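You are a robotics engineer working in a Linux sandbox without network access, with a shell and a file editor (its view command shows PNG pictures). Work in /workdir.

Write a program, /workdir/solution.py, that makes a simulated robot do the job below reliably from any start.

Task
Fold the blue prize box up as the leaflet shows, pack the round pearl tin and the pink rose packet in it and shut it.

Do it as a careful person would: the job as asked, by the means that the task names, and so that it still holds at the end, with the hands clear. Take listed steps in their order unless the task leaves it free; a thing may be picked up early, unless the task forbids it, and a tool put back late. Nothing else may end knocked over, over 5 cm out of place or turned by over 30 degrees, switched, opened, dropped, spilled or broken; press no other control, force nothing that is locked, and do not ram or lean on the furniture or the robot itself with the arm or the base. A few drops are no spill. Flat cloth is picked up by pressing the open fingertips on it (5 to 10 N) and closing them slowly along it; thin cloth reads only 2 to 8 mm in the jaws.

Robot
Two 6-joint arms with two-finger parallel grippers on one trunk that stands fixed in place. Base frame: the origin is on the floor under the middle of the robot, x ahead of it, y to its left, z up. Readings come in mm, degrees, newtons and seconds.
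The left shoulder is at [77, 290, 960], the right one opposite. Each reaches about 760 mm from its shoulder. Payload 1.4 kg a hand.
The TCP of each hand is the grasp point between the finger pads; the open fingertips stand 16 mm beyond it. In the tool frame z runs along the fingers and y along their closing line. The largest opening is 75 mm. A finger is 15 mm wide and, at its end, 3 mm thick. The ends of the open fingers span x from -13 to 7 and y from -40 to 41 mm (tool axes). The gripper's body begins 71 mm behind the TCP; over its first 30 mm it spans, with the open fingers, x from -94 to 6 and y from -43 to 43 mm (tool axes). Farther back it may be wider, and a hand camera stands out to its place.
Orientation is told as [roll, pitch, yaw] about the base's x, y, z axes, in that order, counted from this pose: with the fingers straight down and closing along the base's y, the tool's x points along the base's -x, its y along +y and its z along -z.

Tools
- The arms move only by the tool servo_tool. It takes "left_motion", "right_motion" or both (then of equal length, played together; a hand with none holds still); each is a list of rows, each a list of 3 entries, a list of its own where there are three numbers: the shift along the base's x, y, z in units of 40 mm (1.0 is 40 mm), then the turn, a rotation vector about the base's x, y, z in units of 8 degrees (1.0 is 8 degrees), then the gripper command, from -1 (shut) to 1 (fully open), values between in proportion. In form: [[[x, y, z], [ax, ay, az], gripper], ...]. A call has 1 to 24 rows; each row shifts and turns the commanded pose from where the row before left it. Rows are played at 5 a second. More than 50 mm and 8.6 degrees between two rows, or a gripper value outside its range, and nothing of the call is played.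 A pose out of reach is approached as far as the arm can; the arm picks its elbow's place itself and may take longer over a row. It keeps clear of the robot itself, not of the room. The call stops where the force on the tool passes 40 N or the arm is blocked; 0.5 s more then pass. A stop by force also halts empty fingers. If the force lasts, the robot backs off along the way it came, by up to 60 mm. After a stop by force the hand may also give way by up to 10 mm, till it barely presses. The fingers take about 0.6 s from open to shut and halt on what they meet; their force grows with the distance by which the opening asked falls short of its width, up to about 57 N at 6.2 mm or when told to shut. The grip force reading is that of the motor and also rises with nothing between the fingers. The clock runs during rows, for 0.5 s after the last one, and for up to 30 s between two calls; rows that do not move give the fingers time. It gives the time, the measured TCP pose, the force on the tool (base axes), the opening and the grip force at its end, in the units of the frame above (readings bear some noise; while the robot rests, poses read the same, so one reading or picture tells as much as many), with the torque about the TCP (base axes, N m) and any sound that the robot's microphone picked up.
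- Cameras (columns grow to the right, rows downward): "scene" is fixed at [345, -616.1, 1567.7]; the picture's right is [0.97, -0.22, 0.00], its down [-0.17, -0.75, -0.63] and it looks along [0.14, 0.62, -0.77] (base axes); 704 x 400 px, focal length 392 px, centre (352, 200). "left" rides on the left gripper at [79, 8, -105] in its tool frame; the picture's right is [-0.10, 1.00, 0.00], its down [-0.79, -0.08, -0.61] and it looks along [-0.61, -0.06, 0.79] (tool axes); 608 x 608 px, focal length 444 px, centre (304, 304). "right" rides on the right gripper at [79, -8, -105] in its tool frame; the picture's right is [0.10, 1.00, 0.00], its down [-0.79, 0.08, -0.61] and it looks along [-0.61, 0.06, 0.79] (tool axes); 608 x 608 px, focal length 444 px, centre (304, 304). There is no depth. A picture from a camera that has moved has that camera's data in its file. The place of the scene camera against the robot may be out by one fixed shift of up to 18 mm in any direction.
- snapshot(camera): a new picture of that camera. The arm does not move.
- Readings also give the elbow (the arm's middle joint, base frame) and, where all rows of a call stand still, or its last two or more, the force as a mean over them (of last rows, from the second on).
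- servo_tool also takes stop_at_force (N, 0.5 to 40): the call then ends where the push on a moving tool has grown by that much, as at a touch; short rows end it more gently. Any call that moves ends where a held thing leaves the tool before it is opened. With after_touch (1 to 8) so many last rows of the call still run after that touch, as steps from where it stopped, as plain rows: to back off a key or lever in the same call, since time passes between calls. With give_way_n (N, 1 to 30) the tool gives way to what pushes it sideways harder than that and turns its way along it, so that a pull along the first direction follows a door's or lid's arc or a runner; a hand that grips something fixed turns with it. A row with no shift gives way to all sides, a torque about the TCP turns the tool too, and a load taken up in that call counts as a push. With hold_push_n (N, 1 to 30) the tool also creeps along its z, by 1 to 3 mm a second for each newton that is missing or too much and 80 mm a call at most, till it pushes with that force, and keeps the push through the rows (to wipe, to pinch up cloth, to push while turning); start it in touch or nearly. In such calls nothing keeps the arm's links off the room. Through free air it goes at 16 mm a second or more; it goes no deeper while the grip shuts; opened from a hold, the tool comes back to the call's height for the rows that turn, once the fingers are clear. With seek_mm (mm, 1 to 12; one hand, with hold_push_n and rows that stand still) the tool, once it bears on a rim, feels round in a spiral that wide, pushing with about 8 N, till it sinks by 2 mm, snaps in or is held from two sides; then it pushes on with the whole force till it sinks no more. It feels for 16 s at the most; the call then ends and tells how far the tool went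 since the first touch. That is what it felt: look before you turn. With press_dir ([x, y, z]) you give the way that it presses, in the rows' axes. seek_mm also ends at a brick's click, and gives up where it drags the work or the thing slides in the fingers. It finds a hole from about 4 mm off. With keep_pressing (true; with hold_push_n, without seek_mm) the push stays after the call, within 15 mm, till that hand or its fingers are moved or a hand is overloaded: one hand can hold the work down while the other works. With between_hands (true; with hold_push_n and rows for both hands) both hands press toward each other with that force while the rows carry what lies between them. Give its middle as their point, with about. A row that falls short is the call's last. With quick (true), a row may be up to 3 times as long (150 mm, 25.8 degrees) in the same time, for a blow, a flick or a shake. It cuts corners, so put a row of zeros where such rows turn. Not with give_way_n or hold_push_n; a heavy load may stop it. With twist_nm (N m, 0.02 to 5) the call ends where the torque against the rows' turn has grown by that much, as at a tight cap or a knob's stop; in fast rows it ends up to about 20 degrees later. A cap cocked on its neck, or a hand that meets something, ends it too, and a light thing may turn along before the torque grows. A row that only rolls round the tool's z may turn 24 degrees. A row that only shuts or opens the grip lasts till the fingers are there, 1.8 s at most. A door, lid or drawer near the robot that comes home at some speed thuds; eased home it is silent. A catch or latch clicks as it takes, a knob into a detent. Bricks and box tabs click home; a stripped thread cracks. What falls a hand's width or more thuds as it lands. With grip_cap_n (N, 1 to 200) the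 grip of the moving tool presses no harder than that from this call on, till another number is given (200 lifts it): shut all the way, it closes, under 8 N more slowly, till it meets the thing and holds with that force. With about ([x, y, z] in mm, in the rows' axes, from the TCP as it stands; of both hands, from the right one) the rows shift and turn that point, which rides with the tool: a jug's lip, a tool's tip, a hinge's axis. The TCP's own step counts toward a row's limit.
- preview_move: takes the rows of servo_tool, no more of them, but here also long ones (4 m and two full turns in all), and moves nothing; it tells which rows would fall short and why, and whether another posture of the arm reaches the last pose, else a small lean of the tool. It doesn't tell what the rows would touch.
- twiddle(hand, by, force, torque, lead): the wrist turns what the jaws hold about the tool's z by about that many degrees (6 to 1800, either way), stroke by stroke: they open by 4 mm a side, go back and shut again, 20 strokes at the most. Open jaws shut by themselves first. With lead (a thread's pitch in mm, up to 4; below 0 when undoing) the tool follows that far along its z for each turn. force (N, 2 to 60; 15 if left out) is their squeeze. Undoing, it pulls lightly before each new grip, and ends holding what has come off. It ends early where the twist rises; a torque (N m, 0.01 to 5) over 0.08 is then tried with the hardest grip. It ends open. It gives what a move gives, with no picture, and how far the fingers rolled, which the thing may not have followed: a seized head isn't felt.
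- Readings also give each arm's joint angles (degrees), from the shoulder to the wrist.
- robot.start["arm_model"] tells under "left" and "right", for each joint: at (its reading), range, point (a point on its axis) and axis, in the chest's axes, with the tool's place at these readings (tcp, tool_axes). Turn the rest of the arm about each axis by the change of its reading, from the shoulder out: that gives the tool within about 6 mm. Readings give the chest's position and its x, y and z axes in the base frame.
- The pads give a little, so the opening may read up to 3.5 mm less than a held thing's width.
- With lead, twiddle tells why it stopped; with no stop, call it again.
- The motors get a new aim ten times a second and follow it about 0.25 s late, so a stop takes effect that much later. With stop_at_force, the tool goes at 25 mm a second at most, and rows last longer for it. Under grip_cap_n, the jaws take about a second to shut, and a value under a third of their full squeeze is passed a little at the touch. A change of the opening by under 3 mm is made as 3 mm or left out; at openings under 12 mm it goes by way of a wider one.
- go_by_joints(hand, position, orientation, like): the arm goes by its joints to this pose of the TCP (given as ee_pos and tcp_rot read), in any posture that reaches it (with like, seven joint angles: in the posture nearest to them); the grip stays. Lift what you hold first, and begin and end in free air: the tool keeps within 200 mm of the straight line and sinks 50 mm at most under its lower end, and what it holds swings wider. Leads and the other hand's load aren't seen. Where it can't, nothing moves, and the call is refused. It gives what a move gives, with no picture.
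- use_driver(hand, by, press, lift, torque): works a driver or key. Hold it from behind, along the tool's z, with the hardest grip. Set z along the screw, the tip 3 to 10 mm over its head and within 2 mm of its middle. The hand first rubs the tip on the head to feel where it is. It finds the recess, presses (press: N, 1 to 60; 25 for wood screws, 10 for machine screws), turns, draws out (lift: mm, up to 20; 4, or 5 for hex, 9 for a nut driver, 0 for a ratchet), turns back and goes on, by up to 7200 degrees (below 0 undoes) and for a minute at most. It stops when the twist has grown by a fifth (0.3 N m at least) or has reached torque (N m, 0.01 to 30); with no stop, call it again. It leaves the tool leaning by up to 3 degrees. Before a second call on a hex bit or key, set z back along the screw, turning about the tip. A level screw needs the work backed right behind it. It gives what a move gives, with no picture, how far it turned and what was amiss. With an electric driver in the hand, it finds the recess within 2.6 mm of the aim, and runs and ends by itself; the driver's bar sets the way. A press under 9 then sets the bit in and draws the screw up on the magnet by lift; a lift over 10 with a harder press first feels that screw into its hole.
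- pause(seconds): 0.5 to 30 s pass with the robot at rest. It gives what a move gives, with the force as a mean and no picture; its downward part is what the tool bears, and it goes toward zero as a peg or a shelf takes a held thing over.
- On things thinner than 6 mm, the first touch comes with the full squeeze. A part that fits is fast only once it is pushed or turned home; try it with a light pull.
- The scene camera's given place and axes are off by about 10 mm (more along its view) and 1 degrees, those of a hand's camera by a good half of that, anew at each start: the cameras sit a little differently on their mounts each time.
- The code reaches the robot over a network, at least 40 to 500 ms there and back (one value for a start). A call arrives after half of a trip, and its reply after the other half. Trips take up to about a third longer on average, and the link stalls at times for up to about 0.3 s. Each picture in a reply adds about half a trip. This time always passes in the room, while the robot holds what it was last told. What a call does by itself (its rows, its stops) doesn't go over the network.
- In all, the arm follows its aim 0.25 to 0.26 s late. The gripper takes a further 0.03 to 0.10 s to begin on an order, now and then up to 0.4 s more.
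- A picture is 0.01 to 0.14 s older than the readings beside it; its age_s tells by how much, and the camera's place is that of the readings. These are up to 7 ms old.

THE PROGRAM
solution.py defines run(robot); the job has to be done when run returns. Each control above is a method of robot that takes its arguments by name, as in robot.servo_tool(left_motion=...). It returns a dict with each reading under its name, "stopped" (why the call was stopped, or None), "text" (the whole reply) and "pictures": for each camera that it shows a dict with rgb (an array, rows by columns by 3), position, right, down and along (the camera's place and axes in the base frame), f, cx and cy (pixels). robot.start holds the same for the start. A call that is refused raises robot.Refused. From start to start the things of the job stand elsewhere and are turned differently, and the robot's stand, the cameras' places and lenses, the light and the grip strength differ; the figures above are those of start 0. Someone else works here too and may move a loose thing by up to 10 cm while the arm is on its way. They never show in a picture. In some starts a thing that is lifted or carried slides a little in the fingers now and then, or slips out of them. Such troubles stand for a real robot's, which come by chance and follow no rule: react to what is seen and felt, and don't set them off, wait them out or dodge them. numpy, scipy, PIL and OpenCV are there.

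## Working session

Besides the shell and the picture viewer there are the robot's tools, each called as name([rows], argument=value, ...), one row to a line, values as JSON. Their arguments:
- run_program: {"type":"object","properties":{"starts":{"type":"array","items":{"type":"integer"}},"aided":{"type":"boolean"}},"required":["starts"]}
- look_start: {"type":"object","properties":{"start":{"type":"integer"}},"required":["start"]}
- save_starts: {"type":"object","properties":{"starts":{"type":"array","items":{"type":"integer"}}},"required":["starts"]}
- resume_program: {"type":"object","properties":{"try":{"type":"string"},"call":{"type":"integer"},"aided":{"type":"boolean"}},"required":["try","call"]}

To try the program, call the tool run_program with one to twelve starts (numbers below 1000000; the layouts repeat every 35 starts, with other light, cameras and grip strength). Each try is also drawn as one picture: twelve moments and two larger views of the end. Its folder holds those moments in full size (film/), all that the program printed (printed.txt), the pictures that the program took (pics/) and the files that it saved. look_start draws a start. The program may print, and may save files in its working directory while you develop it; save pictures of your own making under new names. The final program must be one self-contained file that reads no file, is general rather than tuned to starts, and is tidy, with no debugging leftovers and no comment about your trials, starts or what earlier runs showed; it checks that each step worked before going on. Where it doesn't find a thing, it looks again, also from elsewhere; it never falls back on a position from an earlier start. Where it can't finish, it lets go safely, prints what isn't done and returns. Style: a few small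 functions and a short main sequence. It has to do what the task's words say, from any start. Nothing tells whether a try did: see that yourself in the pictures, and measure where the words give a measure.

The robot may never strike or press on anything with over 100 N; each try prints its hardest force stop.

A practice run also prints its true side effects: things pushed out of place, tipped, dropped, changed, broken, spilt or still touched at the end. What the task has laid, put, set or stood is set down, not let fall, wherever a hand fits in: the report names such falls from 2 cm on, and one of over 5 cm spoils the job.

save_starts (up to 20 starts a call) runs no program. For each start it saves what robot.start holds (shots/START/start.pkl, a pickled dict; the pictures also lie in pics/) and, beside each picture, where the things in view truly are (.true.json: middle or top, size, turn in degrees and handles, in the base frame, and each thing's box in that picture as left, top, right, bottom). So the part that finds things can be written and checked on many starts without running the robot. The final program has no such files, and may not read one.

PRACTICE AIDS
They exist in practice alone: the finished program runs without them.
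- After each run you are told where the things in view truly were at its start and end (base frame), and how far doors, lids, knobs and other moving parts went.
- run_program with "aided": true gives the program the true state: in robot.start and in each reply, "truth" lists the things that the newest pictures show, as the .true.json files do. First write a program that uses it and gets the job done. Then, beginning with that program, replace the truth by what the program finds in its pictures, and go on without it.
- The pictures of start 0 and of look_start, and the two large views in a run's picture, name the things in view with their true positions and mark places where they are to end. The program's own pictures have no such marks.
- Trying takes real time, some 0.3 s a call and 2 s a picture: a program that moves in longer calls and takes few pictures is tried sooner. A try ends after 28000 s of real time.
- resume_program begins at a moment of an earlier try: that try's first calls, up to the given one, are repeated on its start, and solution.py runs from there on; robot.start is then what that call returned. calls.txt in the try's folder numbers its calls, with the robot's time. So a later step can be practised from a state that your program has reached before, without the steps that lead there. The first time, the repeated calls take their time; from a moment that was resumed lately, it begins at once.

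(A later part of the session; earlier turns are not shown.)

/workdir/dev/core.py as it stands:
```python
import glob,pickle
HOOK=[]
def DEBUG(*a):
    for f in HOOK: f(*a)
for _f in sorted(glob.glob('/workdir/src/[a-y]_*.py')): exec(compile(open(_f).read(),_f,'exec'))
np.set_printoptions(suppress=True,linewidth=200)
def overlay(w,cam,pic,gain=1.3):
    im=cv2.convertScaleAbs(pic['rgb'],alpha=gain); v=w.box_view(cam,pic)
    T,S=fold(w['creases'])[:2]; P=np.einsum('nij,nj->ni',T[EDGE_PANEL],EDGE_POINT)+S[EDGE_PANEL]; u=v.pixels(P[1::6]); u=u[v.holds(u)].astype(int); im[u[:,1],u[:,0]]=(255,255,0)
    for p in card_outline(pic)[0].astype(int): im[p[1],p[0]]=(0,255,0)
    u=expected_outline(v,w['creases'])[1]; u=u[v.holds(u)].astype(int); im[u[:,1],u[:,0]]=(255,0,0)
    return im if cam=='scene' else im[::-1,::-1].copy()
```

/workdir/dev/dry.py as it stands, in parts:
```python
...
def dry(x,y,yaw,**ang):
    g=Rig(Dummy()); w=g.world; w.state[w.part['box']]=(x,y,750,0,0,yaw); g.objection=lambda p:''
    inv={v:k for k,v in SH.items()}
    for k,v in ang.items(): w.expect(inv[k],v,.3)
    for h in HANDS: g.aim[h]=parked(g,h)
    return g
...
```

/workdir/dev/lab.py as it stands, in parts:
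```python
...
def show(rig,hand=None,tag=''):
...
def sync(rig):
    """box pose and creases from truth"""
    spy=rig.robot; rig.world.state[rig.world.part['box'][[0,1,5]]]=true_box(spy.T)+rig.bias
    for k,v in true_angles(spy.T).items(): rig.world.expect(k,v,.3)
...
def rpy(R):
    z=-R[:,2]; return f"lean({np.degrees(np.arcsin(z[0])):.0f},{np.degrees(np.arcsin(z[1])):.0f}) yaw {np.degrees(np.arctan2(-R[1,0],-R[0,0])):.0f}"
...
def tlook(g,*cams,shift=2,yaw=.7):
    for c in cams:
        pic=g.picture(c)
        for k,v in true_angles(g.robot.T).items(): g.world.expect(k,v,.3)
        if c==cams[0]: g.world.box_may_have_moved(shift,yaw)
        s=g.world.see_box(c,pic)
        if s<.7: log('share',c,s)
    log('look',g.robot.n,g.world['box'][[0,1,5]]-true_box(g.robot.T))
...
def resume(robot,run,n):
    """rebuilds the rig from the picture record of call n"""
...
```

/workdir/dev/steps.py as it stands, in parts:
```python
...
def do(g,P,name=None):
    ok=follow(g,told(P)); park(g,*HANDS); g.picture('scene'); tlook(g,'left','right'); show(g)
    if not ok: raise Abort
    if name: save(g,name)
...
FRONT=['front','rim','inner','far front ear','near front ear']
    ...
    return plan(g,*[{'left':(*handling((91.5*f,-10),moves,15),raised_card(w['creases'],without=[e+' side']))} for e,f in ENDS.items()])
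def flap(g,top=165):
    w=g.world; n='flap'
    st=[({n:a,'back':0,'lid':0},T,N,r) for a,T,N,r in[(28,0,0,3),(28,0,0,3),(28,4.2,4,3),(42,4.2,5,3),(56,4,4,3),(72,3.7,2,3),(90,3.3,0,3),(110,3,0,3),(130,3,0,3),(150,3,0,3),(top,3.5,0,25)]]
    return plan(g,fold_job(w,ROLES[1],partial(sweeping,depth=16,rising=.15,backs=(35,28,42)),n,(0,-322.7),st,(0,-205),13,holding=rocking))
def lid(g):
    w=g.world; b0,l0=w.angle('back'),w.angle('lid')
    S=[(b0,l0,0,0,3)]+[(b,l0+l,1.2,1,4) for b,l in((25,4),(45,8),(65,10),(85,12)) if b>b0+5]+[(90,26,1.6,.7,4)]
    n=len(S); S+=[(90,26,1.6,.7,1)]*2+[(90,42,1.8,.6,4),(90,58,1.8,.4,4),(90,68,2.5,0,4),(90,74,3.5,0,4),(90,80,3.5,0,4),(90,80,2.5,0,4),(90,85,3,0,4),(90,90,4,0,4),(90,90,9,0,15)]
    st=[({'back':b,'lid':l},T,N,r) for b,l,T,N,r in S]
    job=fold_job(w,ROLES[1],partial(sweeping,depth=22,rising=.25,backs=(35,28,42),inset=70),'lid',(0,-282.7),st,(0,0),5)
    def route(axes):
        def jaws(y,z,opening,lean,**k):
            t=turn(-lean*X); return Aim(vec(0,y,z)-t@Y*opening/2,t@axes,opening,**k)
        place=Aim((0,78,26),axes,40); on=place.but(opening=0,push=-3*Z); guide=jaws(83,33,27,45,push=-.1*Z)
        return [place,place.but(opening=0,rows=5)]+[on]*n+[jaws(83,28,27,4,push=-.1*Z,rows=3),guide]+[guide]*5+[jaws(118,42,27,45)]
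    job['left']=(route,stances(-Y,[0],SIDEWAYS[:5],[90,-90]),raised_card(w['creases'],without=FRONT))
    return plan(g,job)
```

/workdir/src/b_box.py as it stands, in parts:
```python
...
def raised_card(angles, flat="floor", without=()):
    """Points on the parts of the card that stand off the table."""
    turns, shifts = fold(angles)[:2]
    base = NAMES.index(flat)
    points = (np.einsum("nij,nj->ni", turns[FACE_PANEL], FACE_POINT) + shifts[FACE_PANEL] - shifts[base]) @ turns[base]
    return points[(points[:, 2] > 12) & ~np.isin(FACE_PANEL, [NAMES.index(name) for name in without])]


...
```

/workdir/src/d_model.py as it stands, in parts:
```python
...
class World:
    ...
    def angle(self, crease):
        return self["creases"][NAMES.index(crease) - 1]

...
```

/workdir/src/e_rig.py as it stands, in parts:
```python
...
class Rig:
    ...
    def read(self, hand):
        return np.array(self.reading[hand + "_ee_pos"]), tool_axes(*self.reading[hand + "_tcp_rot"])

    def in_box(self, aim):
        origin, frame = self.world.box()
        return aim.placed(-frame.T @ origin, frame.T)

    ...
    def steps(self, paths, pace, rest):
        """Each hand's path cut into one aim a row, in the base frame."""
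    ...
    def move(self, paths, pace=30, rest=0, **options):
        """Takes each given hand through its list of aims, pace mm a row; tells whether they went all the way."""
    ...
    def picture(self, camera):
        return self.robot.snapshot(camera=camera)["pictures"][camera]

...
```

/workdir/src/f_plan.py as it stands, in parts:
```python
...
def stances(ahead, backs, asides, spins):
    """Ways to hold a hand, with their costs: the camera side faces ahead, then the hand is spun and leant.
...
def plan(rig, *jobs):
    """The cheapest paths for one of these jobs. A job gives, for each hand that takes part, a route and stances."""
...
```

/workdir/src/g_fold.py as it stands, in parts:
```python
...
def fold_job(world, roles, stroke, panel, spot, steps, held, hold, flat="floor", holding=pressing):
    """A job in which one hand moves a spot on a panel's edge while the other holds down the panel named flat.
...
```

```bash
cd /workdir; bash dev/L; cd dev; python3 ov.py - 5 0.55 raw
```

```text
plan r lean(-20,-39) yaw -14 l lean(-0,-0) yaw 0
277 3 x(0,0,0.0) m(9,-2,6) r(-9,-269,18) front=90 rim=81 inner=100 back=14 flap=91 FS=89 FFE=90 FBE=83 FW=95 NS=90 NFE=83 NBE=84 NW=92 x=406 y=92 yaw=-2
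278 4 x(0,0,0.0) m(3,-6,-3) r(-3,-246,75) lid=3
279 5 x(0.3,-0.5,-0.2) m(2,-5,2) r(-2,-199,133) back=42 lid=10 NBE=86
280 6 x(0.4,-0.9,-0.1) m(3,2,7) r(-3,-141,165) back=61 lid=12 NBE=88
281 7 x(0.7,-0.7,0.5) m(-1,-1,3) r(1,-79,132) back=85 lid=9 NBE=89
282 8 x(0.6,-0.8,0.7) m(2,7,8) r(-2,-54,119) back=90 lid=20
283 9 x(0.7,-0.2,1.4) m(-2,0,3) r(2,-47,124) lid=18 x=403 y=98 tilt=3
284 10 x(0.6,-0.2,1.6) m(-1,-1,3) r(1,-47,124) FBE=90 yaw=-4
286 11 x(0.5,-0.2,1.8) m(-1,0,0) r(1,-28,114) lid=36
287 12 x(0.4,-0.2,1.9) m(0,5,4) r(-0,-18,93) lid=54 tilt=0
289 13 x(0.4,0.2,2.1) m(1,-1,0) r(-1,-5,84) lid=66
291 14 x(0.4,0.1,2.1) m(-0,-0,-7) r(0,-3,83)
293 14 x(0.4,0.1,1.6) m(-1,-1,-8) r(1,-2,83)
295 14 x(0.4,0,1.0) m(-0,-2,-7) r(0,-1,83)
297 15 x(0.4,-0.1,0.4) m(-1,-2,-13) r(1,1,81) lid=69 flap=93 y=101
299 15 x(0.3,-0.3,-0.6) m(-1,-3,-13) r(1,2,81)
301 15 x(0.2,-0.5,-1.7) m(-1,-4,-13) r(1,3,81)
share left 0.3
share right 0.0
look 308 [-10.1 -24.6 2.4]
308 front=90 rim=80 inner=99 back=50 lid=40 flap=93 FS=89 FFE=90 FBE=86 FW=95 NS=90 NFE=83 NBE=87 NW=92 x=406 y=118 yaw=-4
ABORT 
```

View /workdir/pics/a.png

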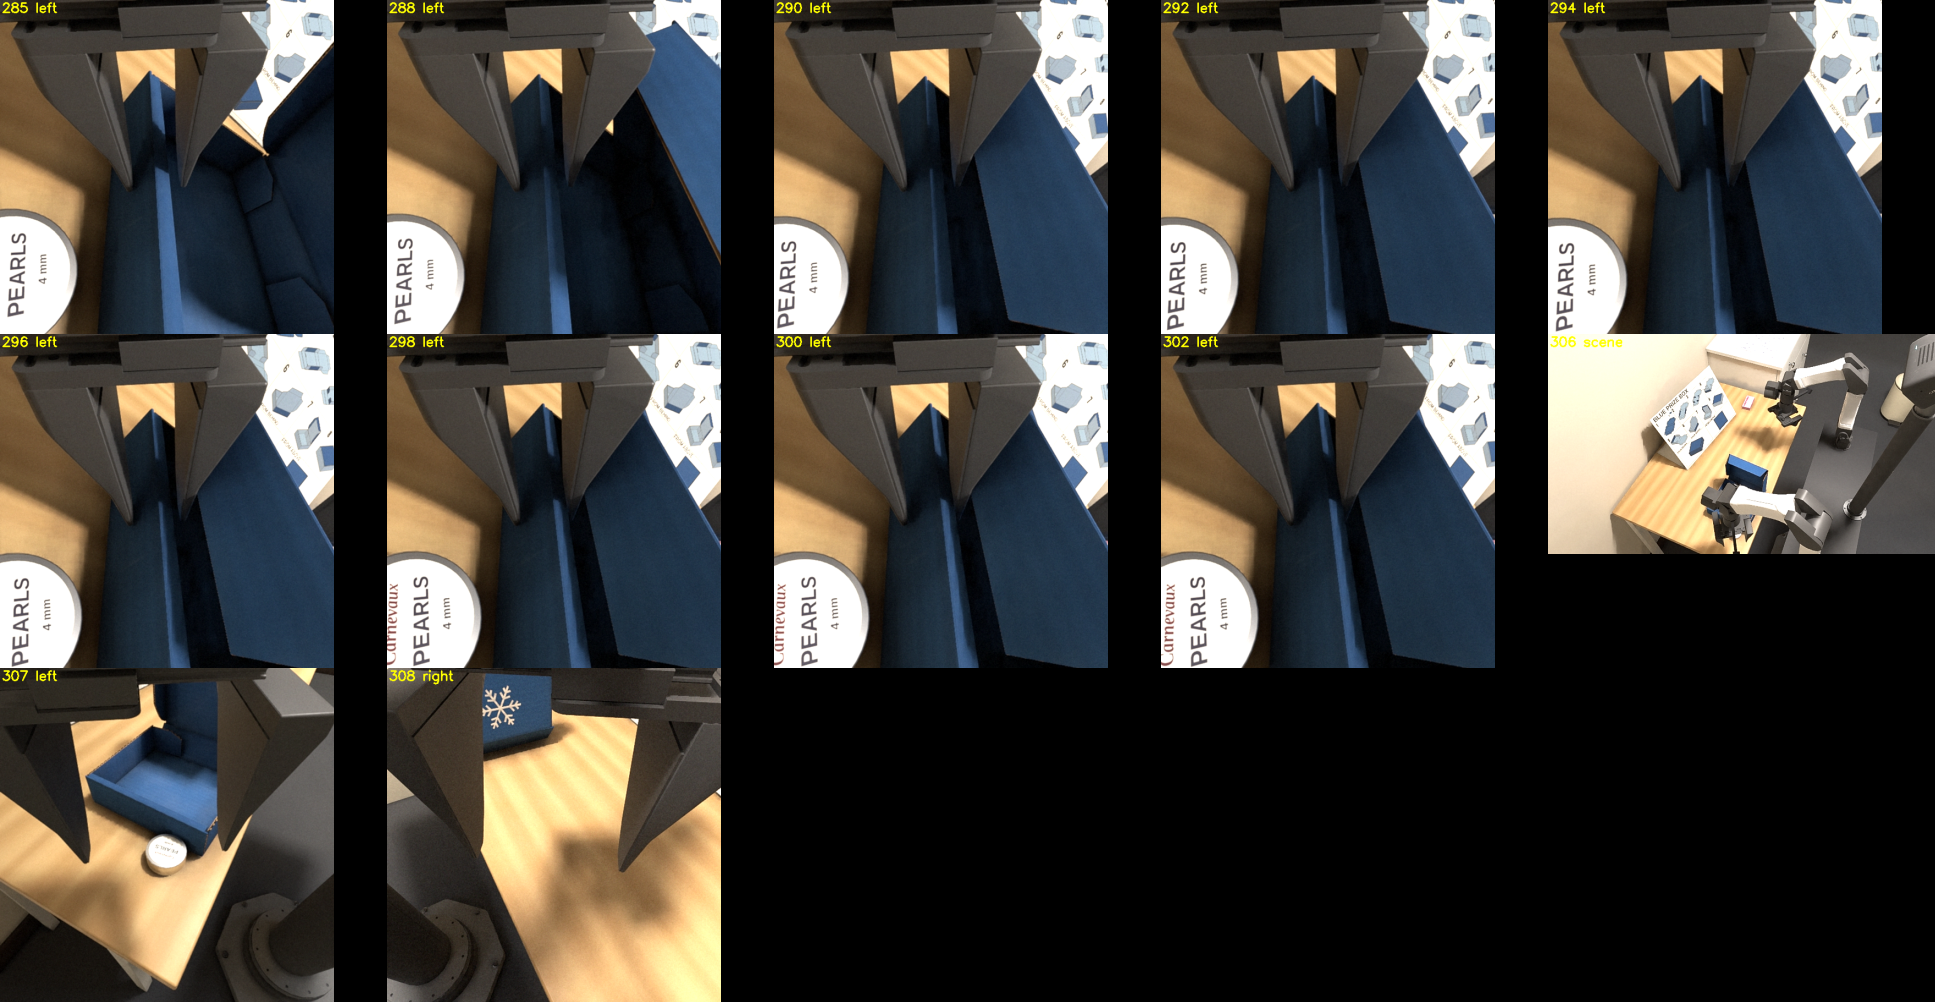

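```bash
cd /workdir; cat > solution.py <<'E'
import sys; sys.path.insert(0,'/workdir/dev')
from steps import *
@guarded
def run(robot):
    g=resume(robot,'051',290); w=g.world
    L=g.in_box(g.aim['left']); R=g.in_box(g.aim['right'])
    def both(l,r,pic=True):
        g.move({'left':[l],'right':[r]},rest=1); g.picture('left'); show(g,['left','right'])
    for f,p,dz in((2.5,4,0),(3.5,5,-3),(4.5,6,-8),(5.5,8,-14),(5.5,9,-19)):
        both(L.but(push=(0,-f,0.3*p-.5),rows=4),R.but(vec(0,3,dz),push=(0,.4*p,-p)))
    off=L.but(vec(0,45,12),push=0*Z,rows=4)
    both(off,R.but(vec(0,3,-19),push=(0,.5,-4)))
    both(off,R.but(vec(0,5,-32),push=(0,0,-6)))
    both(off.but(rows=15),R.but(vec(0,5,-32),push=(0,0,-14)))
    both(off,R.but(vec(0,5,-30),push=(0,0,0)))
    both(off,R.but(vec(0,5,-22),push=(0,0,0)))
    both(off,R.but(vec(0,5,-15),push=(0,0,0)))
E
```

```text
(no output)
```

resume_program(try="051_start15", call=290, aided=true)

```text
start 15: the program ran to its end; ended at 588 s after 22 calls; force stops 0; side effects: prize box lid is still touched; prize box flap is still touched; picture: runs/052_start15/film.png
truly, at the start (base frame, mm): blue prize box middle [461.0, -76.0, 751.0], turned -175.0 degrees; round pearl tin middle [360.0, 229.0, 760.0], turned 10.0 degrees; blue prize box inside top [461.0, -78.0, 753.0], turned -175.0 degrees; pink rose packet middle [588.0, -475.0, 760.0], turned -86.0 degrees; blue prize box right back ear middle [355.0, -191.0, 751.0], turned to 0.0 degrees (shut 90.0, open 0.0); blue prize box right front ear middle [337.0, 21.0, 751.0], turned to -0.0 degrees (shut 90.0, open 0.0); blue prize box right lid wing middle [375.0, -294.0, 751.0], turned to 0.0 degrees (shut 90.0, open 0.0); blue prize box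 right side middle [346.0, -86.0, 751.0], turned to 0.0 degrees (shut 90.0, open 0.0); blue prize box back wall middle [470.0, -181.0, 751.0], turned to -0.0 degrees (shut 90.0, open 0.0); blue prize box lid middle [479.0, -281.0, 751.0], turned to 0.0 degrees (shut 90.0, open 0.0); blue prize box wall top middle [449.0, 57.0, 751.0], turned to -0.0 degrees (shut 90.0, open 0.0); blue prize box inner wall middle [447.0, 84.0, 751.0], turned to 0.0 degrees (shut 90.0, open 0.0); blue prize box front wall middle [452.0, 30.0, 751.0], turned to -0.0 degrees (shut 90.0, open 0.0); blue prize box lid flap middle [488.0, -377.0, 751.0], turned to 0.0 degrees (shut 90.0, open 0.0); blue prize box left back ear middle [585.0, -170.0, 751.0], turned to 0.0 degrees (shut 90.0, open 0.0); blue prize box left lid wing middle [585.0, -275.0, 751.0], turned to 0.0 degrees (shut 90.0, open 0.0)
truly, at the end (base frame, mm): blue prize box middle [403.0, 104.0, 751.0], turned 175.0 degrees; round pearl tin middle [360.0, 229.0, 760.0], turned 10.0 degrees; pink rose packet middle [588.0, -475.0, 760.0], turned -86.0 degrees; blue prize box lid middle [402.0, 98.0, 814.0], turned to 79.5 degrees (shut 90.0, open 0.0); blue prize box lid flap middle [410.0, 190.0, 818.0], turned to 40.6 degrees (shut 90.0, open 0.0); blue prize box front wall middle [409.0, 186.0, 776.0], turned to 89.5 degrees (shut 90.0, open 0.0); blue prize box back wall middle [396.0, 23.0, 776.0], turned to 89.8 degrees (shut 90.0, open 0.0); blue prize box right lid wing middle [317.0, 111.0, 796.0], turned to 92.0 degrees (shut 90.0, open 0.0); blue prize box right side middle [312.0, 112.0, 776.0], turned to 89.5 degrees (shut 90.0, open 0.0); blue prize box left side middle [495.0, 97.0, 776.0], turned to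 89.0 degrees (shut 90.0, open 0.0); box leaflet middle [748.0, -184.0, 883.0], turned -99.0 degrees
truly, parts that move: blue prize box right back ear turns from 90 (shut) to 0 (open) degrees: 0 at the start, 0 to 90.1 on the way, 89.6 at the end; blue prize box right front ear turns from 90 (shut) to 0 (open) degrees: -0 at the start, -0 to -0 on the way, -0 at the end; blue prize box right lid wing turns from 90 (shut) to 0 (open) degrees: 0 at the start, 0 to 92.1 on the way, 92 at the end; blue prize box right side turns from 90 (shut) to 0 (open) degrees: 0 at the start, 0 to 89.8 on the way, 89.5 at the end; blue prize box back wall turns from 90 (shut) to 0 (open) degrees: -0 at the start, -0 to 90.6 on the way, 89.8 at the end; blue prize box lid turns from 90 (shut) to 0 (open) degrees: 0 at the start, -1.3 to 87.7 on the way, 79.5 at the end; blue prize box wall top turns from 90 (shut) to 0 (open) degrees: -0 at the start, -0 to 81.3 on the way, 80.5 at the end; blue prize box inner wall turns from 90 (shut) to 0 (open) degrees: 0 at the start, 0 to 99.6 on the way, 98.5 at the end
```

```bash
cd /workdir; bash dev/L; cd dev; python3 ov.py - 6 0.45 raw
```

```text
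292 l(1,79,39) r(-1,-4,84) front=90 rim=80 inner=99 back=90 lid=67 flap=91 FS=89 FFE=90 FBE=90 FW=95 NS=90 NFE=83 NBE=90 NW=92 x=402 y=97 yaw=-5
294 l(1,79,38) r(-1,-3,83)
296 l(0,79,35) r(-1,-3,82) lid=68
298 l(1,79,32) r(-1,-2,81)
300 l(2,80,31) r(-1,-1,81) flap=93
302 l(2,122,52) r(-3,2,63) lid=83 flap=55 y=102
304 l(2,122,52) r(-3,2,60) lid=86 flap=39
306 l(2,122,52) r(-4,3,58) lid=88 flap=12
308 l(2,122,52) r(-2,3,59) flap=24
310 l(2,122,52) r(-2,3,62) lid=85 flap=40
312 l(2,122,52) r(-2,3,69) lid=80 y=104
```

View /workdir/pics/a.png

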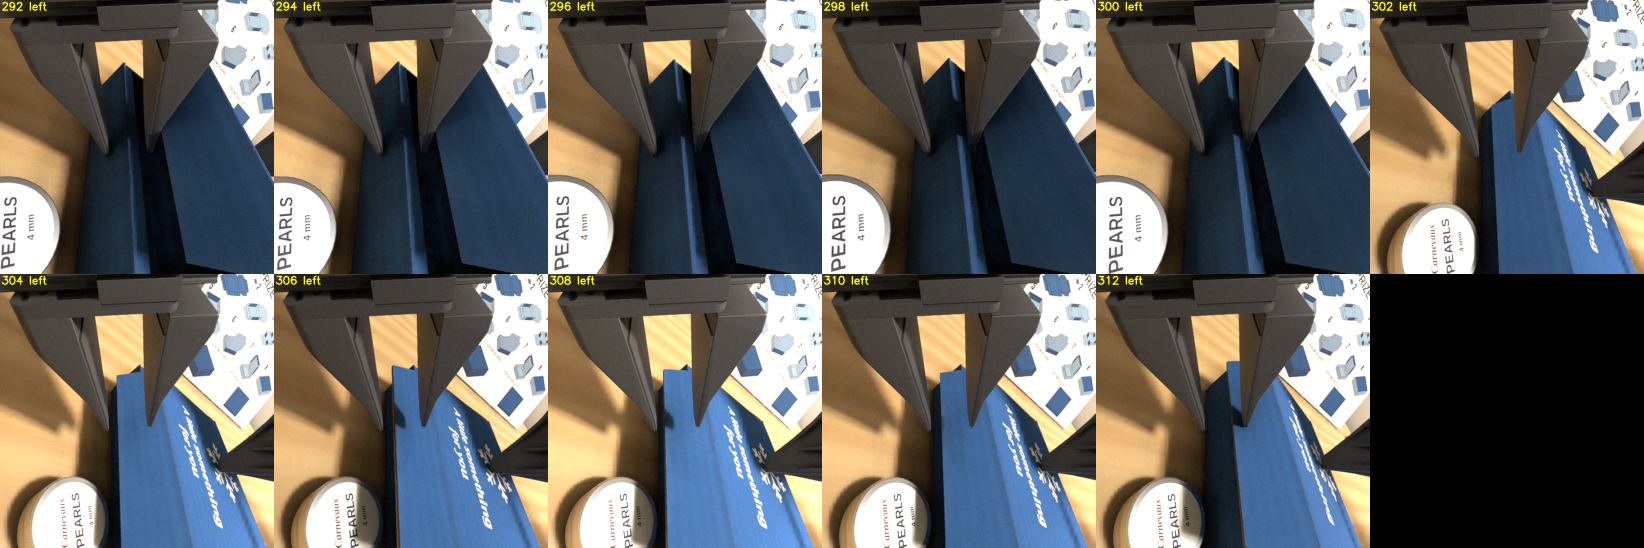

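```bash
cd /workdir; python3 - <<'E'
s=open('dev/steps.py').read()
s=s.replace("def flap(g,top=165)","def flap(g,top=180)").replace("(top,3.5,0,25)]]\n    return plan(g,fold_job(w,ROLES[1],partial(sweeping,depth=16","(165,3.5,0,3),(top,6,0,4),(top,9,0,25)]]\n    return plan(g,fold_job(w,ROLES[1],partial(sweeping,depth=16")
s=s.replace("(90,58,1.8,.4,4),(90,68,2.5,0,4),(90,74,3.5,0,4),(90,80,3.5,0,4),(90,80,2.5,0,4),(90,85,3,0,4)","(90,57,1.8,.9,4),(90,57,1.8,.9,1),(88,70,1.8,1,4),(87,78,1.8,1,4),(87,84,2,1,4),(89,87,2.5,0,4)").replace("+[guide]*5+","+[guide]*2+")
open('dev/steps.py','w').write(s)
E
cat > solution.py <<'E'
import sys; sys.path.insert(0,'/workdir/dev')
from steps import *
@guarded
def run(robot):
    g=resume(robot,'047',253); w=g.world
    do(g,flap(g))
    HOOK.append(lambda g,h,t: int(t.split()[0]) in (13,14,15,16,17,19) and g.picture('left'))
    do(g,lid(g))
E
```

```text
(no output)
```

resume_program(try="047_start15", call=253, aided=true)

```text
start 15: the program ran to its end; ended at 587 s after 59 calls; force stops 0; side effects: none; picture: runs/053_start15/film.png
truly, at the start (base frame, mm): blue prize box middle [461.0, -76.0, 751.0], turned -175.0 degrees; round pearl tin middle [360.0, 229.0, 760.0], turned 10.0 degrees; blue prize box inside top [461.0, -78.0, 753.0], turned -175.0 degrees; pink rose packet middle [588.0, -475.0, 760.0], turned -86.0 degrees; blue prize box right back ear middle [355.0, -191.0, 751.0], turned to 0.0 degrees (shut 90.0, open 0.0); blue prize box right front ear middle [337.0, 21.0, 751.0], turned to -0.0 degrees (shut 90.0, open 0.0); blue prize box right lid wing middle [375.0, -294.0, 751.0], turned to 0.0 degrees (shut 90.0, open 0.0); blue prize box right side middle [346.0,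 -86.0, 751.0], turned to 0.0 degrees (shut 90.0, open 0.0); blue prize box back wall middle [470.0, -181.0, 751.0], turned to -0.0 degrees (shut 90.0, open 0.0); blue prize box lid middle [479.0, -281.0, 751.0], turned to 0.0 degrees (shut 90.0, open 0.0); blue prize box wall top middle [449.0, 57.0, 751.0], turned to -0.0 degrees (shut 90.0, open 0.0); blue prize box inner wall middle [447.0, 84.0, 751.0], turned to 0.0 degrees (shut 90.0, open 0.0); blue prize box front wall middle [452.0, 30.0, 751.0], turned to -0.0 degrees (shut 90.0, open 0.0); blue prize box lid flap middle [488.0, -377.0, 751.0], turned to 0.0 degrees (shut 90.0, open 0.0); blue prize box left back ear middle [585.0, -170.0, 751.0], turned to 0.0 degrees (shut 90.0, open 0.0); blue prize box left lid wing middle [585.0, -275.0, 751.0], turned to 0.0 degrees (shut 90.0, open 0.0)
truly, at the end (base frame, mm): blue prize box middle [404.0, 144.0, 751.0], turned 176.0 degrees; round pearl tin middle [360.0, 255.0, 760.0], turned 4.0 degrees; blue prize box inside top [404.0, 142.0, 753.0], turned 176.0 degrees; pink rose packet middle [588.0, -475.0, 760.0], turned -86.0 degrees; blue prize box wall top middle [409.0, 222.0, 800.0], turned to 83.7 degrees (shut 90.0, open 0.0); blue prize box front wall middle [410.0, 226.0, 776.0], turned to 89.4 degrees (shut 90.0, open 0.0); blue prize box inner wall middle [409.0, 218.0, 777.0], turned to 95.4 degrees (shut 90.0, open 0.0); blue prize box right side middle [313.0, 150.0, 776.0], turned to 89.5 degrees (shut 90.0, open 0.0); blue prize box right lid wing middle [312.0, 52.0, 868.0], turned to 92.0 degrees (shut 90.0, open 0.0); blue prize box right back ear middle [334.0, 68.0, 776.0], turned to 86.5 degrees (shut 90.0, open 0.0); blue prize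 box lid flap middle [398.0, 44.0, 938.0], turned to 100.6 degrees (shut 90.0, open 0.0); blue prize box left side middle [496.0, 138.0, 776.0], turned to 88.9 degrees (shut 90.0, open 0.0); blue prize box lid middle [397.0, 28.0, 864.0], turned to 38.2 degrees (shut 90.0, open 0.0); blue prize box back wall middle [398.0, 47.0, 770.0], turned to 49.2 degrees (shut 90.0, open 0.0); blue prize box left lid wing middle [483.0, 40.0, 868.0], turned to 94.6 degrees (shut 90.0, open 0.0); blue prize box left back ear middle [464.0, 60.0, 776.0], turned to 86.0 degrees (shut 90.0, open 0.0)
truly, parts that move: blue prize box right back ear turns from 90 (shut) to 0 (open) degrees: 0 at the start, 0 to 90.1 on the way, 86.5 at the end; blue prize box right front ear turns from 90 (shut) to 0 (open) degrees: -0 at the start, -0 to -0 on the way, -0 at the end; blue prize box right lid wing turns from 90 (shut) to 0 (open) degrees: 0 at the start, -0.1 to 157.3 on the way, 92 at the end; blue prize box right side turns from 90 (shut) to 0 (open) degrees: 0 at the start, 0 to 91.2 on the way, 89.5 at the end; blue prize box back wall turns from 90 (shut) to 0 (open) degrees: -0 at the start, -0.2 to 90.5 on the way, 49.2 at the end; blue prize box lid turns from 90 (shut) to 0 (open) degrees: 0 at the start, -2.3 to 68.3 on the way, 38.2 at the end; blue prize box wall top turns from 90 (shut) to 0 (open) degrees: -0 at the start, -0 to 84.5 on the way, 83.7 at the end; blue prize box inner wall turns from 90 (shut) to 0 (open) degrees: 0 at the start, 0 to 97.8 on the way, 95.4 at the end
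```

```bash
cd /workdir; bash dev/L; cd dev; python3 ov.py - 6 0.45 raw
```

```text
plan r lean(-0,-34) yaw -0 l lean(-0,20) yaw 28
256 3 x(0,0,0.0) m(8,-3,3) r(-8,-312,1) front=90 rim=81 inner=98 back=15 FS=89 FFE=90 FBE=83 FW=95 NS=90 NFE=83 NBE=84 NW=92 x=405 y=89 yaw=-2
257 4 x(0,0,0.0) m(9,-2,3) r(-9,-310,1) back=13 flap=2 tilt=8
258 5 x(0.7,-0.1,0.2) m(8,-14,-2) r(-8,-297,7) flap=52 y=87 tilt=13
259 6 x(1.3,-1.3,0.0) m(8,-10,4) r(-8,-297,8) flap=55
260 7 x(2,-2.1,0.4) m(8,-3,10) r(-8,-297,9) flap=57
261 8 x(2.6,-2.3,1.1) m(3,1,12) r(-3,-293,18) flap=69
262 9 x(2.8,-2.2,2.1) m(-2,8,8) r(2,-291,23) flap=76
263 9 x(2.7,-1.5,2.8) m(-7,3,0) r(7,-286,31) flap=89
264 10 x(2.1,-1.3,2.8) m(-14,-2,-4) r(14,-271,34) flap=111
265 11 x(1,-1.4,2.5) m(-13,-1,-4) r(13,-263,30) flap=125
266 12 x(-0.1,-1.5,2.1) m(-12,-3,-4) r(12,-254,21) flap=144
267 13 x(-1,-1.7,1.8) m(-7,-1,-1) r(7,-253,12) flap=161
268 14 x(-1.5,-1.8,1.8) m(-5,0,-2) r(5,-253,5) flap=172
270 15 x(-1.9,-1.8,1.6) m(-4,0,-2) r(4,-253,5)
271 19 x(-2.2,-1.8,1.5) m(2,0,1) r(-2,-273,84) flap=103 y=90 tilt=0
look 275 [-7.7 4.1 0.6]
275 front=90 rim=81 inner=98 back=14 flap=103 FS=89 FFE=90 FBE=83 FW=95 NS=90 NFE=83 NBE=84 NW=92 x=404 y=90 yaw=-2
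plan r lean(-10,-41) yaw -7 l lean(-0,-0) yaw 0
278 3 x(0,0,0.0) m(7,1,5) r(-7,-271,21) rim=84 lid=-2 y=96 tilt=2
279 4 x(0,0,0.0) m(3,-2,-0) r(-3,-252,73) lid=3 x=406 y=98
280 5 x(0.2,-0.2,-0.0) m(1,-4,1) r(-1,-201,134) lid=10 NBE=86
281 6 x(0.3,-0.5,0.0) m(2,-0,4) r(-2,-141,167) inner=96 back=61 NBE=88 x=404
282 7 x(0.5,-0.5,0.4) m(-1,1,3) r(1,-83,131) back=83
283 8 x(0.4,-0.5,0.6) m(2,5,7) r(-2,-56,120) back=90 lid=18 NBE=90
284 9 x(0.5,-0,1.2) m(-1,1,4) r(1,-51,123) lid=15 FBE=90 x=402 tilt=5
285 10 x(0.4,0.1,1.4) m(-1,0,4) r(1,-50,123) y=95 yaw=-4
286 11 x(0.3,0.1,1.7) m(-1,1,1) r(1,-32,113) lid=35
287 12 x(0.2,0.2,1.8) m(3,10,7) r(-3,-27,90) lid=50 x=400 y=99 yaw=-6 tilt=0
288 13 x(0.4,1,2.4) m(-2,-7,-3) r(2,-10,100) lid=37 x=405 y=127 yaw=-4
290 14 x(0.3,0.4,2.1) m(-3,-7,-7) r(3,-4,91) lid=46
292 15 x(0.1,-0.1,1.6) m(-3,-5,-8) r(3,-3,82) lid=54
294 15 x(-0.2,-0.5,0.9) m(-2,-2,-3) r(2,-6,77) lid=56
296 16 x(-0.3,-0.7,0.6) m(-0,1,-4) r(0,-7,69) lid=65
298 17 x(-0.4,-0.7,0.4) m(0,2,-10) r(-0,-6,68) y=129
300 17 x(-0.3,-0.5,-0.4) m(0,2,-10) r(-0,-5,68)
302 17 x(-0.3,-0.4,-1.2) m(0,2,-10) r(-0,-5,68)
304 18 x(-0.3,-0.2,-2.0) m(-0,2,-16) r(0,-4,68) lid=67
305 18 x(-0.3,-0.1,-3.3) m(0,1,-16) r(-0,-4,68) flap=100
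306 18 x(-0.3,0,-4.0) m(0,1,-15) r(-0,-4,67)
share left 0.2
share right 0.0
look 312 [ -7.7 -49.9 2.6]
312 front=89 rim=84 inner=95 back=49 lid=38 flap=101 FS=89 FFE=90 FBE=86 FW=95 NS=90 NFE=83 NBE=86 NW=92 x=404 y=144 yaw=-4
ABORT 
```

View /workdir/pics/a.png

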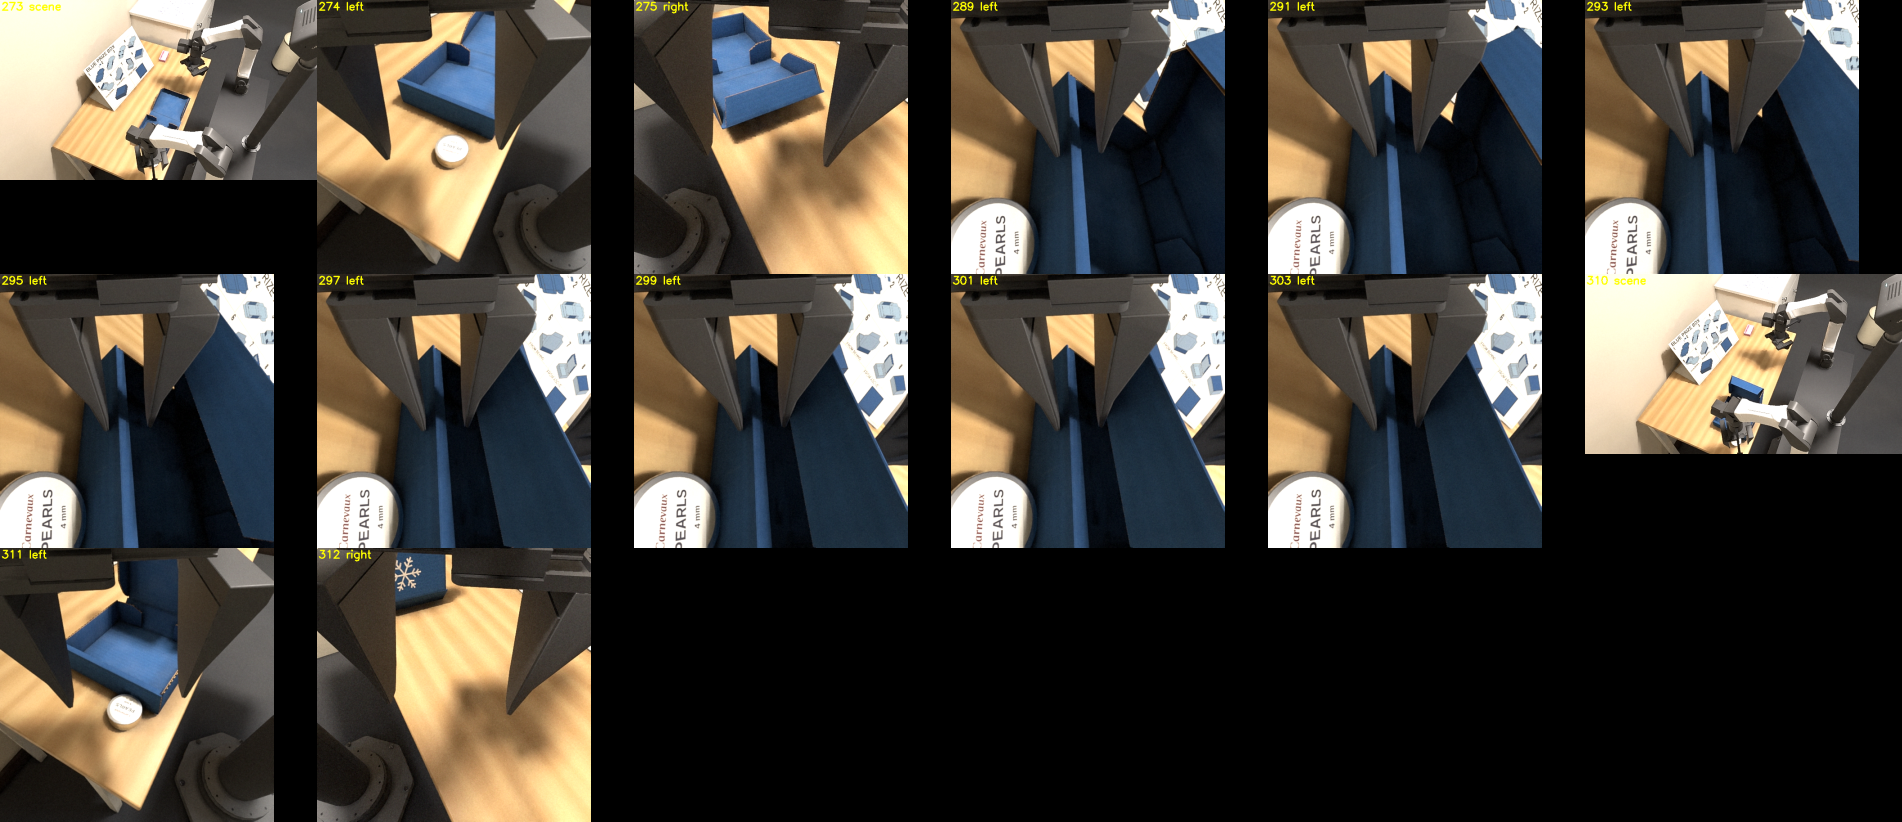

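```bash
cd /workdir; cat >> dev/steps.py <<'E'
def shut(g):
    w=g.world; b0,l0=w.angle('back'),w.angle('lid')
    S=[(b0,l0,0,0,3)]+[(b0+(90-b0)*s,l0+(60-l0)*s,1.8*s,.5*s,4) for s in (.25,.5,.75,1)]+[(89,70,1.9,.5,4),(88,78,1.9,.5,4),(88,84,2,.5,4),(90,90,4,0,4),(90,90,9,0,15)]
    st=[({'back':b,'lid':l},T,N,r) for b,l,T,N,r in S]
    job=fold_job(w,ROLES[1],partial(sweeping,depth=60,rising=.25,backs=(42,35,50),inset=60),'lid',(0,-282.7),st,(0,0),5)
    def route(axes):
        stop=Aim((0,88,36),axes,70,-.1*Z)
        return [stop.but(10*Y,push=0*Z),stop]
    job['left']=(route,stances(-Y,(25,32,18),[0],[0]),raised_card(w['creases'],without=FRONT))
    return plan(g,job)
E
cat > dev/t2.py <<'E'
from dry import *
import steps; steps.plan=explain
for x,y in((350,90),(400,144),(400,0),(350,0),(430,50)):
    g=dry(x,y,0,FS=89,NS=91,FFE=90,NFE=90,FBE=85,NBE=85,front=90,rim=81,inner=98,FW=95,NW=95,flap=101,back=49,lid=38)
    print(x,y,steps.shut(g))
steps.plan=lambda g,j:j
j=steps.shut(g); r,ch,c=j['right']
for a in r(ch[0][1]): print(a.tip.round(),rpy(a.axes),a.push.round(1))
E
(cd dev; python3 t2.py)
cat > solution.py <<'E'
import sys; sys.path.insert(0,'/workdir/dev')
from steps import *
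@guarded
def run(robot):
    g=resume(robot,'053',312); w=g.world; g.bias=vec(-8,4,.6); sync(g); tlook(g,'left','right',shift=5,yaw=2)
    HOOK.append(lambda g,h,t: int(t.split()[0]) in (9,10,12) and g.picture('left'))
    do(g,shut(g))
E
```

```text
350 90 r:14 l:3 maxgap 83 cost 1.0 (-0,-32)-0 | (-0,25)90
400 144 r:8 l:3 maxgap 73 cost 1.5 (-10,-32)-5 | (-0,25)90
400 0 r:17 l:3 maxgap 84 cost 1.5 (-0,-32)-0 | (-0,25)90
350 0 r:15 l:3 maxgap 83 cost 1.8 (-0,-32)-0 | (-0,32)90
430 50 r:11 l:3 maxgap 83 cost 1.1 (-0,-32)-0 | (-0,25)90
[   0. -132.  140.] lean(-0,-32) yaw -0 [0. 0. 0.]
[   0. -130.  132.] lean(-0,-32) yaw -0 [-0. -0. -0.]
[   0. -121.  132.] lean(-0,-32) yaw -0 [0. 0. 0.]
[  0. -89. 135.] lean(-0,-29) yaw -0 [ 0.   0.5 -0.3]
[  0. -57. 130.] lean(-0,-26) yaw -0 [ 0.   0.9 -0.8]
[  0. -28. 117.] lean(-0,-24) yaw -0 [ 0.   0.9 -1.6]
[ 0. -4. 98.] lean(-0,-22) yaw -0 [ 0.   0.6 -2.4]
[ 0.  2. 85.] lean(-0,-22) yaw -0 [ 0.   0.3 -2.5]
[ 0.  5. 74.] lean(-0,-21) yaw -0 [ 0.  -0.  -2.6]
[ 0.  7. 64.] lean(-0,-21) yaw -0 [ 0.  -0.3 -2.7]
[ 0.  9. 51.] lean(-0,-21) yaw -0 [ 0.   0.  -5.2]
[ 0.  9. 51.] lean(-0,-21) yaw -0 [  0.    0.  -11.7]
[ 0.  9. 66.] lean(-0,-21) yaw -0 [0. 0. 0.]
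[  0. -11.  86.] lean(-0,-21) yaw -0 [0. 0. 0.]
```

resume_program(try="053_start15", call=312, aided=true)

```text
start 15: the program ran to its end; ended at 626 s after 23 calls; force stops 0; side effects: none; picture: runs/054_start15/film.png
truly, at the start (base frame, mm): blue prize box middle [461.0, -76.0, 751.0], turned -175.0 degrees; round pearl tin middle [360.0, 229.0, 760.0], turned 10.0 degrees; blue prize box inside top [461.0, -78.0, 753.0], turned -175.0 degrees; pink rose packet middle [588.0, -475.0, 760.0], turned -86.0 degrees; blue prize box right back ear middle [355.0, -191.0, 751.0], turned to 0.0 degrees (shut 90.0, open 0.0); blue prize box right front ear middle [337.0, 21.0, 751.0], turned to -0.0 degrees (shut 90.0, open 0.0); blue prize box right lid wing middle [375.0, -294.0, 751.0], turned to 0.0 degrees (shut 90.0, open 0.0); blue prize box right side middle [346.0, -86.0, 751.0], turned to 0.0 degrees (shut 90.0, open 0.0); blue prize box back wall middle [470.0, -181.0, 751.0], turned to -0.0 degrees (shut 90.0, open 0.0); blue prize box lid middle [479.0, -281.0, 751.0], turned to 0.0 degrees (shut 90.0, open 0.0); blue prize box wall top middle [449.0, 57.0, 751.0], turned to -0.0 degrees (shut 90.0, open 0.0); blue prize box inner wall middle [447.0, 84.0, 751.0], turned to 0.0 degrees (shut 90.0, open 0.0); blue prize box front wall middle [452.0, 30.0, 751.0], turned to -0.0 degrees (shut 90.0, open 0.0); blue prize box lid flap middle [488.0, -377.0, 751.0], turned to 0.0 degrees (shut 90.0, open 0.0); blue prize box left back ear middle [585.0, -170.0, 751.0], turned to 0.0 degrees (shut 90.0, open 0.0); blue prize box left lid wing middle [585.0, -275.0, 751.0], turned to 0.0 degrees (shut 90.0, open 0.0)
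truly, at the end (base frame, mm): blue prize box middle [404.0, 146.0, 751.0], turned 177.0 degrees; round pearl tin middle [360.0, 257.0, 760.0], turned 4.0 degrees; blue prize box inside top [404.0, 144.0, 753.0], turned 177.0 degrees; pink rose packet middle [588.0, -475.0, 760.0], turned -86.0 degrees; blue prize box wall top middle [409.0, 224.0, 800.0], turned to 83.7 degrees (shut 90.0, open 0.0); blue prize box front wall middle [409.0, 227.0, 776.0], turned to 89.4 degrees (shut 90.0, open 0.0); blue prize box inner wall middle [408.0, 220.0, 777.0], turned to 95.4 degrees (shut 90.0, open 0.0); blue prize box right side middle [312.0, 151.0, 776.0], turned to 89.5 degrees (shut 90.0, open 0.0); blue prize box lid flap middle [401.0, 102.0, 924.0], turned to 101.5 degrees (shut 90.0, open 0.0); blue prize box right lid wing middle [314.0, 84.0, 859.0], turned to 92.0 degrees (shut 90.0, open 0.0); blue prize box lid middle [399.0, 60.0, 862.0], turned to 56.1 degrees (shut 90.0, open 0.0); blue prize box right back ear middle [335.0, 70.0, 776.0], turned to 86.8 degrees (shut 90.0, open 0.0); blue prize box left side middle [495.0, 140.0, 776.0], turned to 89.5 degrees (shut 90.0, open 0.0); blue prize box left lid wing middle [485.0, 74.0, 859.0], turned to 94.4 degrees (shut 90.0, open 0.0); blue prize box back wall middle [398.0, 50.0, 771.0], turned to 52.9 degrees (shut 90.0, open 0.0); blue prize box left back ear middle [464.0, 62.0, 776.0], turned to 86.8 degrees (shut 90.0, open 0.0)
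truly, parts that move: blue prize box right back ear turns from 90 (shut) to 0 (open) degrees: 0 at the start, 0 to 90.1 on the way, 86.8 at the end; blue prize box right front ear turns from 90 (shut) to 0 (open) degrees: -0 at the start, -0 to -0 on the way, -0 at the end; blue prize box right lid wing turns from 90 (shut) to 0 (open) degrees: 0 at the start, 0 to 92.1 on the way, 92 at the end; blue prize box right side turns from 90 (shut) to 0 (open) degrees: 0 at the start, 0 to 89.9 on the way, 89.5 at the end; blue prize box back wall turns from 90 (shut) to 0 (open) degrees: -0 at the start, -0 to 90.5 on the way, 52.9 at the end; blue prize box lid turns from 90 (shut) to 0 (open) degrees: 0 at the start, -2.3 to 92.3 on the way, 56.1 at the end; blue prize box wall top turns from 90 (shut) to 0 (open) degrees: -0 at the start, -0 to 84.5 on the way, 83.7 at the end; blue prize box inner wall turns from 90 (shut) to 0 (open) degrees: 0 at the start, 0 to 97.8 on the way, 95.4 at the end
```

```bash
cd /workdir; bash dev/L; cd dev; python3 ov.py - 4 0.5 raw
```

```text
look 314 [-8.1 2.6 0.3]
plan r lean(-0,-38) yaw -0 l lean(-0,25) yaw 90
317 3 x(0,0,0.0) m(4,-2,2) r(-4,-118,130) front=89 rim=84 inner=95 back=49 lid=38 flap=101 FS=89 FFE=90 FBE=86 FW=95 NS=90 NFE=83 NBE=86 NW=92 x=404 y=144 yaw=-4
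318 4 x(0,0,0.0) m(4,-3,3) r(-4,-84,132) back=62 lid=41
319 5 x(0.3,-0.2,0.2) m(3,-3,4) r(-3,-52,126) back=71 lid=48 FBE=88 NBE=88
320 6 x(0.6,-0.4,0.5) m(2,-1,4) r(-2,-25,113) back=80 lid=55
321 7 x(0.7,-0.5,0.9) m(1,-0,5) r(-1,-1,93) back=90 lid=63
322 8 x(0.8,-0.5,1.3) m(-0,1,3) r(0,3,82) lid=70 FBE=90 NBE=90
323 9 x(0.8,-0.4,1.5) m(-0,1,0) r(0,6,74) lid=76
325 10 x(0.8,-0.3,1.5) m(-1,2,1) r(1,7,64) lid=83
327 11 x(0.7,-0.2,1.6) m(-1,3,2) r(1,8,50) lid=92
328 12 x(0.7,0.1,1.8) m(-0,3,1) r(0,9,50)
330 16 x(0.7,0.3,1.9) m(6,-0,3) r(-6,-8,99) back=83 lid=66 x=402
look 335 [-9.4 2.1 -0.2]
335 front=89 rim=84 inner=95 back=53 lid=56 flap=102 FS=90 FFE=90 FBE=87 FW=94 NS=90 NFE=83 NBE=87 NW=92 x=404 y=146 yaw=-3
```

View /workdir/pics/a.png

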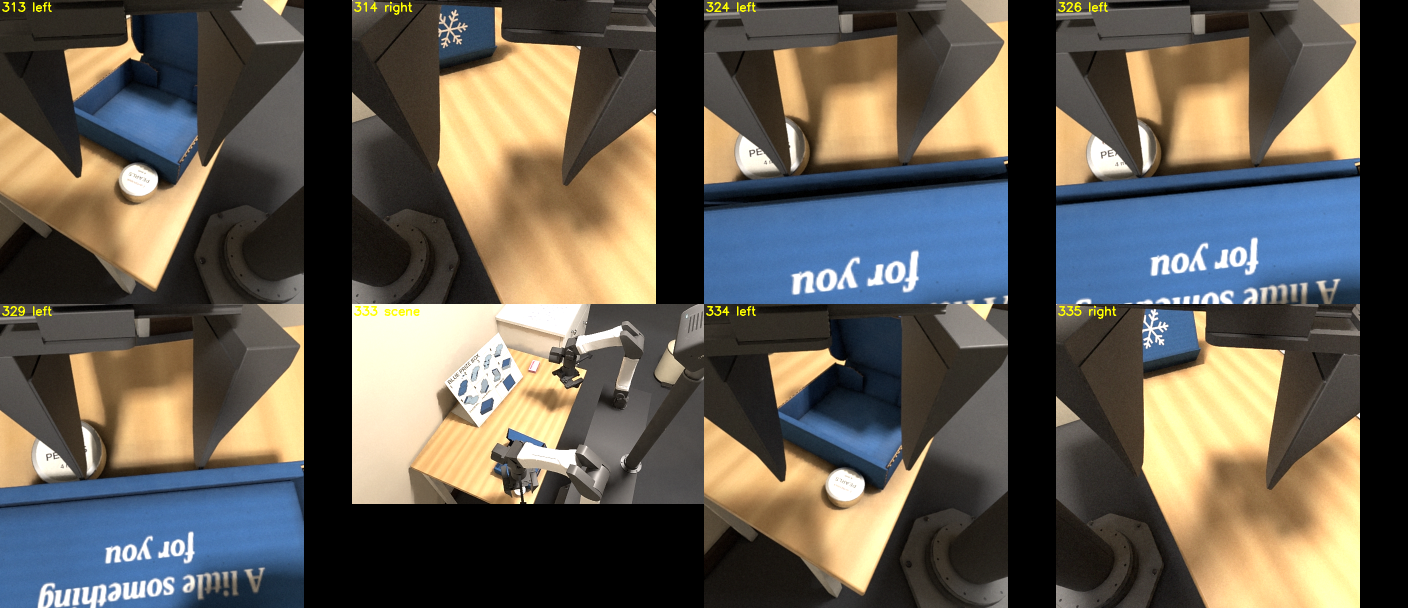

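```bash
cd /workdir; python3 - <<'E'
s=open('dev/steps.py').read()
s=s[:s.index('def shut(g')]
s+='''def shut(g,tuck=False,dwell=15):
    w=g.world; b0,l0=w.angle('back'),w.angle('lid')
    S=[(b0,l0,0,0,3)]+[(b0+(90-b0)*s,l0+(60-l0)*s,.8*s,.3*s,4) for s in (.25,.5,.75,1)]+[(90,70,.9,.3,4)]
    n=len(S); S+=[(90,70,.9,-.5,1)]*3*tuck+[(90,75,1,-.5*tuck,4),(90,80,1.2,-.5*tuck,4),(90,80,1.2,0,1),(90,85,1.5,0,4),(90,90,3,0,4),(90,90,7,0,dwell)]
    st=[({'back':b,'lid':l},T,N,r) for b,l,T,N,r in S]
    job=fold_job(w,ROLES[1],partial(sweeping,depth=60,rising=.25,backs=(42,35,50),inset=60),'lid',(0,-282.7),st,(0,0),5)
    def route(axes):
        stop=Aim((0,88,36),axes,70,-.1*Z); press=Aim((0,72,60),axes,70,-.1*Z)
        return [stop.but(10*Y,push=0*Z)]+[stop]*(n+1)+[Aim((0,100,40),axes,70),Aim((0,100,68),axes,70),press.but(8*Z,rows=6),press,press,Aim((0,100,60),axes,70)]*tuck
    job['left']=(route,stances(-Y,(25,32,18),[0],[0]),raised_card(w['creases'],without=FRONT))
    return plan(g,job)
'''
open('dev/steps.py','w').write(s)
E
(cd dev; python3 - <<'E'
from dry import *
import steps; steps.plan=explain
g=dry(400,120,0,FS=89,NS=91,FFE=90,NFE=90,FBE=85,NBE=85,front=90,rim=81,inner=98,FW=95,NW=95,flap=101,back=49,lid=38)
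print(steps.shut(g,True))
E
)
cat > solution.py <<'E'
import sys; sys.path.insert(0,'/workdir/dev')
from steps import *
@guarded
def run(robot):
    g=resume(robot,'051',308); w=g.world; g.bias=vec(-8,4,.6); sync(g); tlook(g,'left','right',shift=5,yaw=2)
    HOOK.append(lambda g,h,t: int(t.split()[0]) in (10,11,12,13,17) and (g.picture('left'),show(g,'left')))
    do(g,shut(g,True,300))
E
```

```text
r:11 l:3 maxgap 68 cost 1.1 (-10,-32)-5 | (-0,25)90
```

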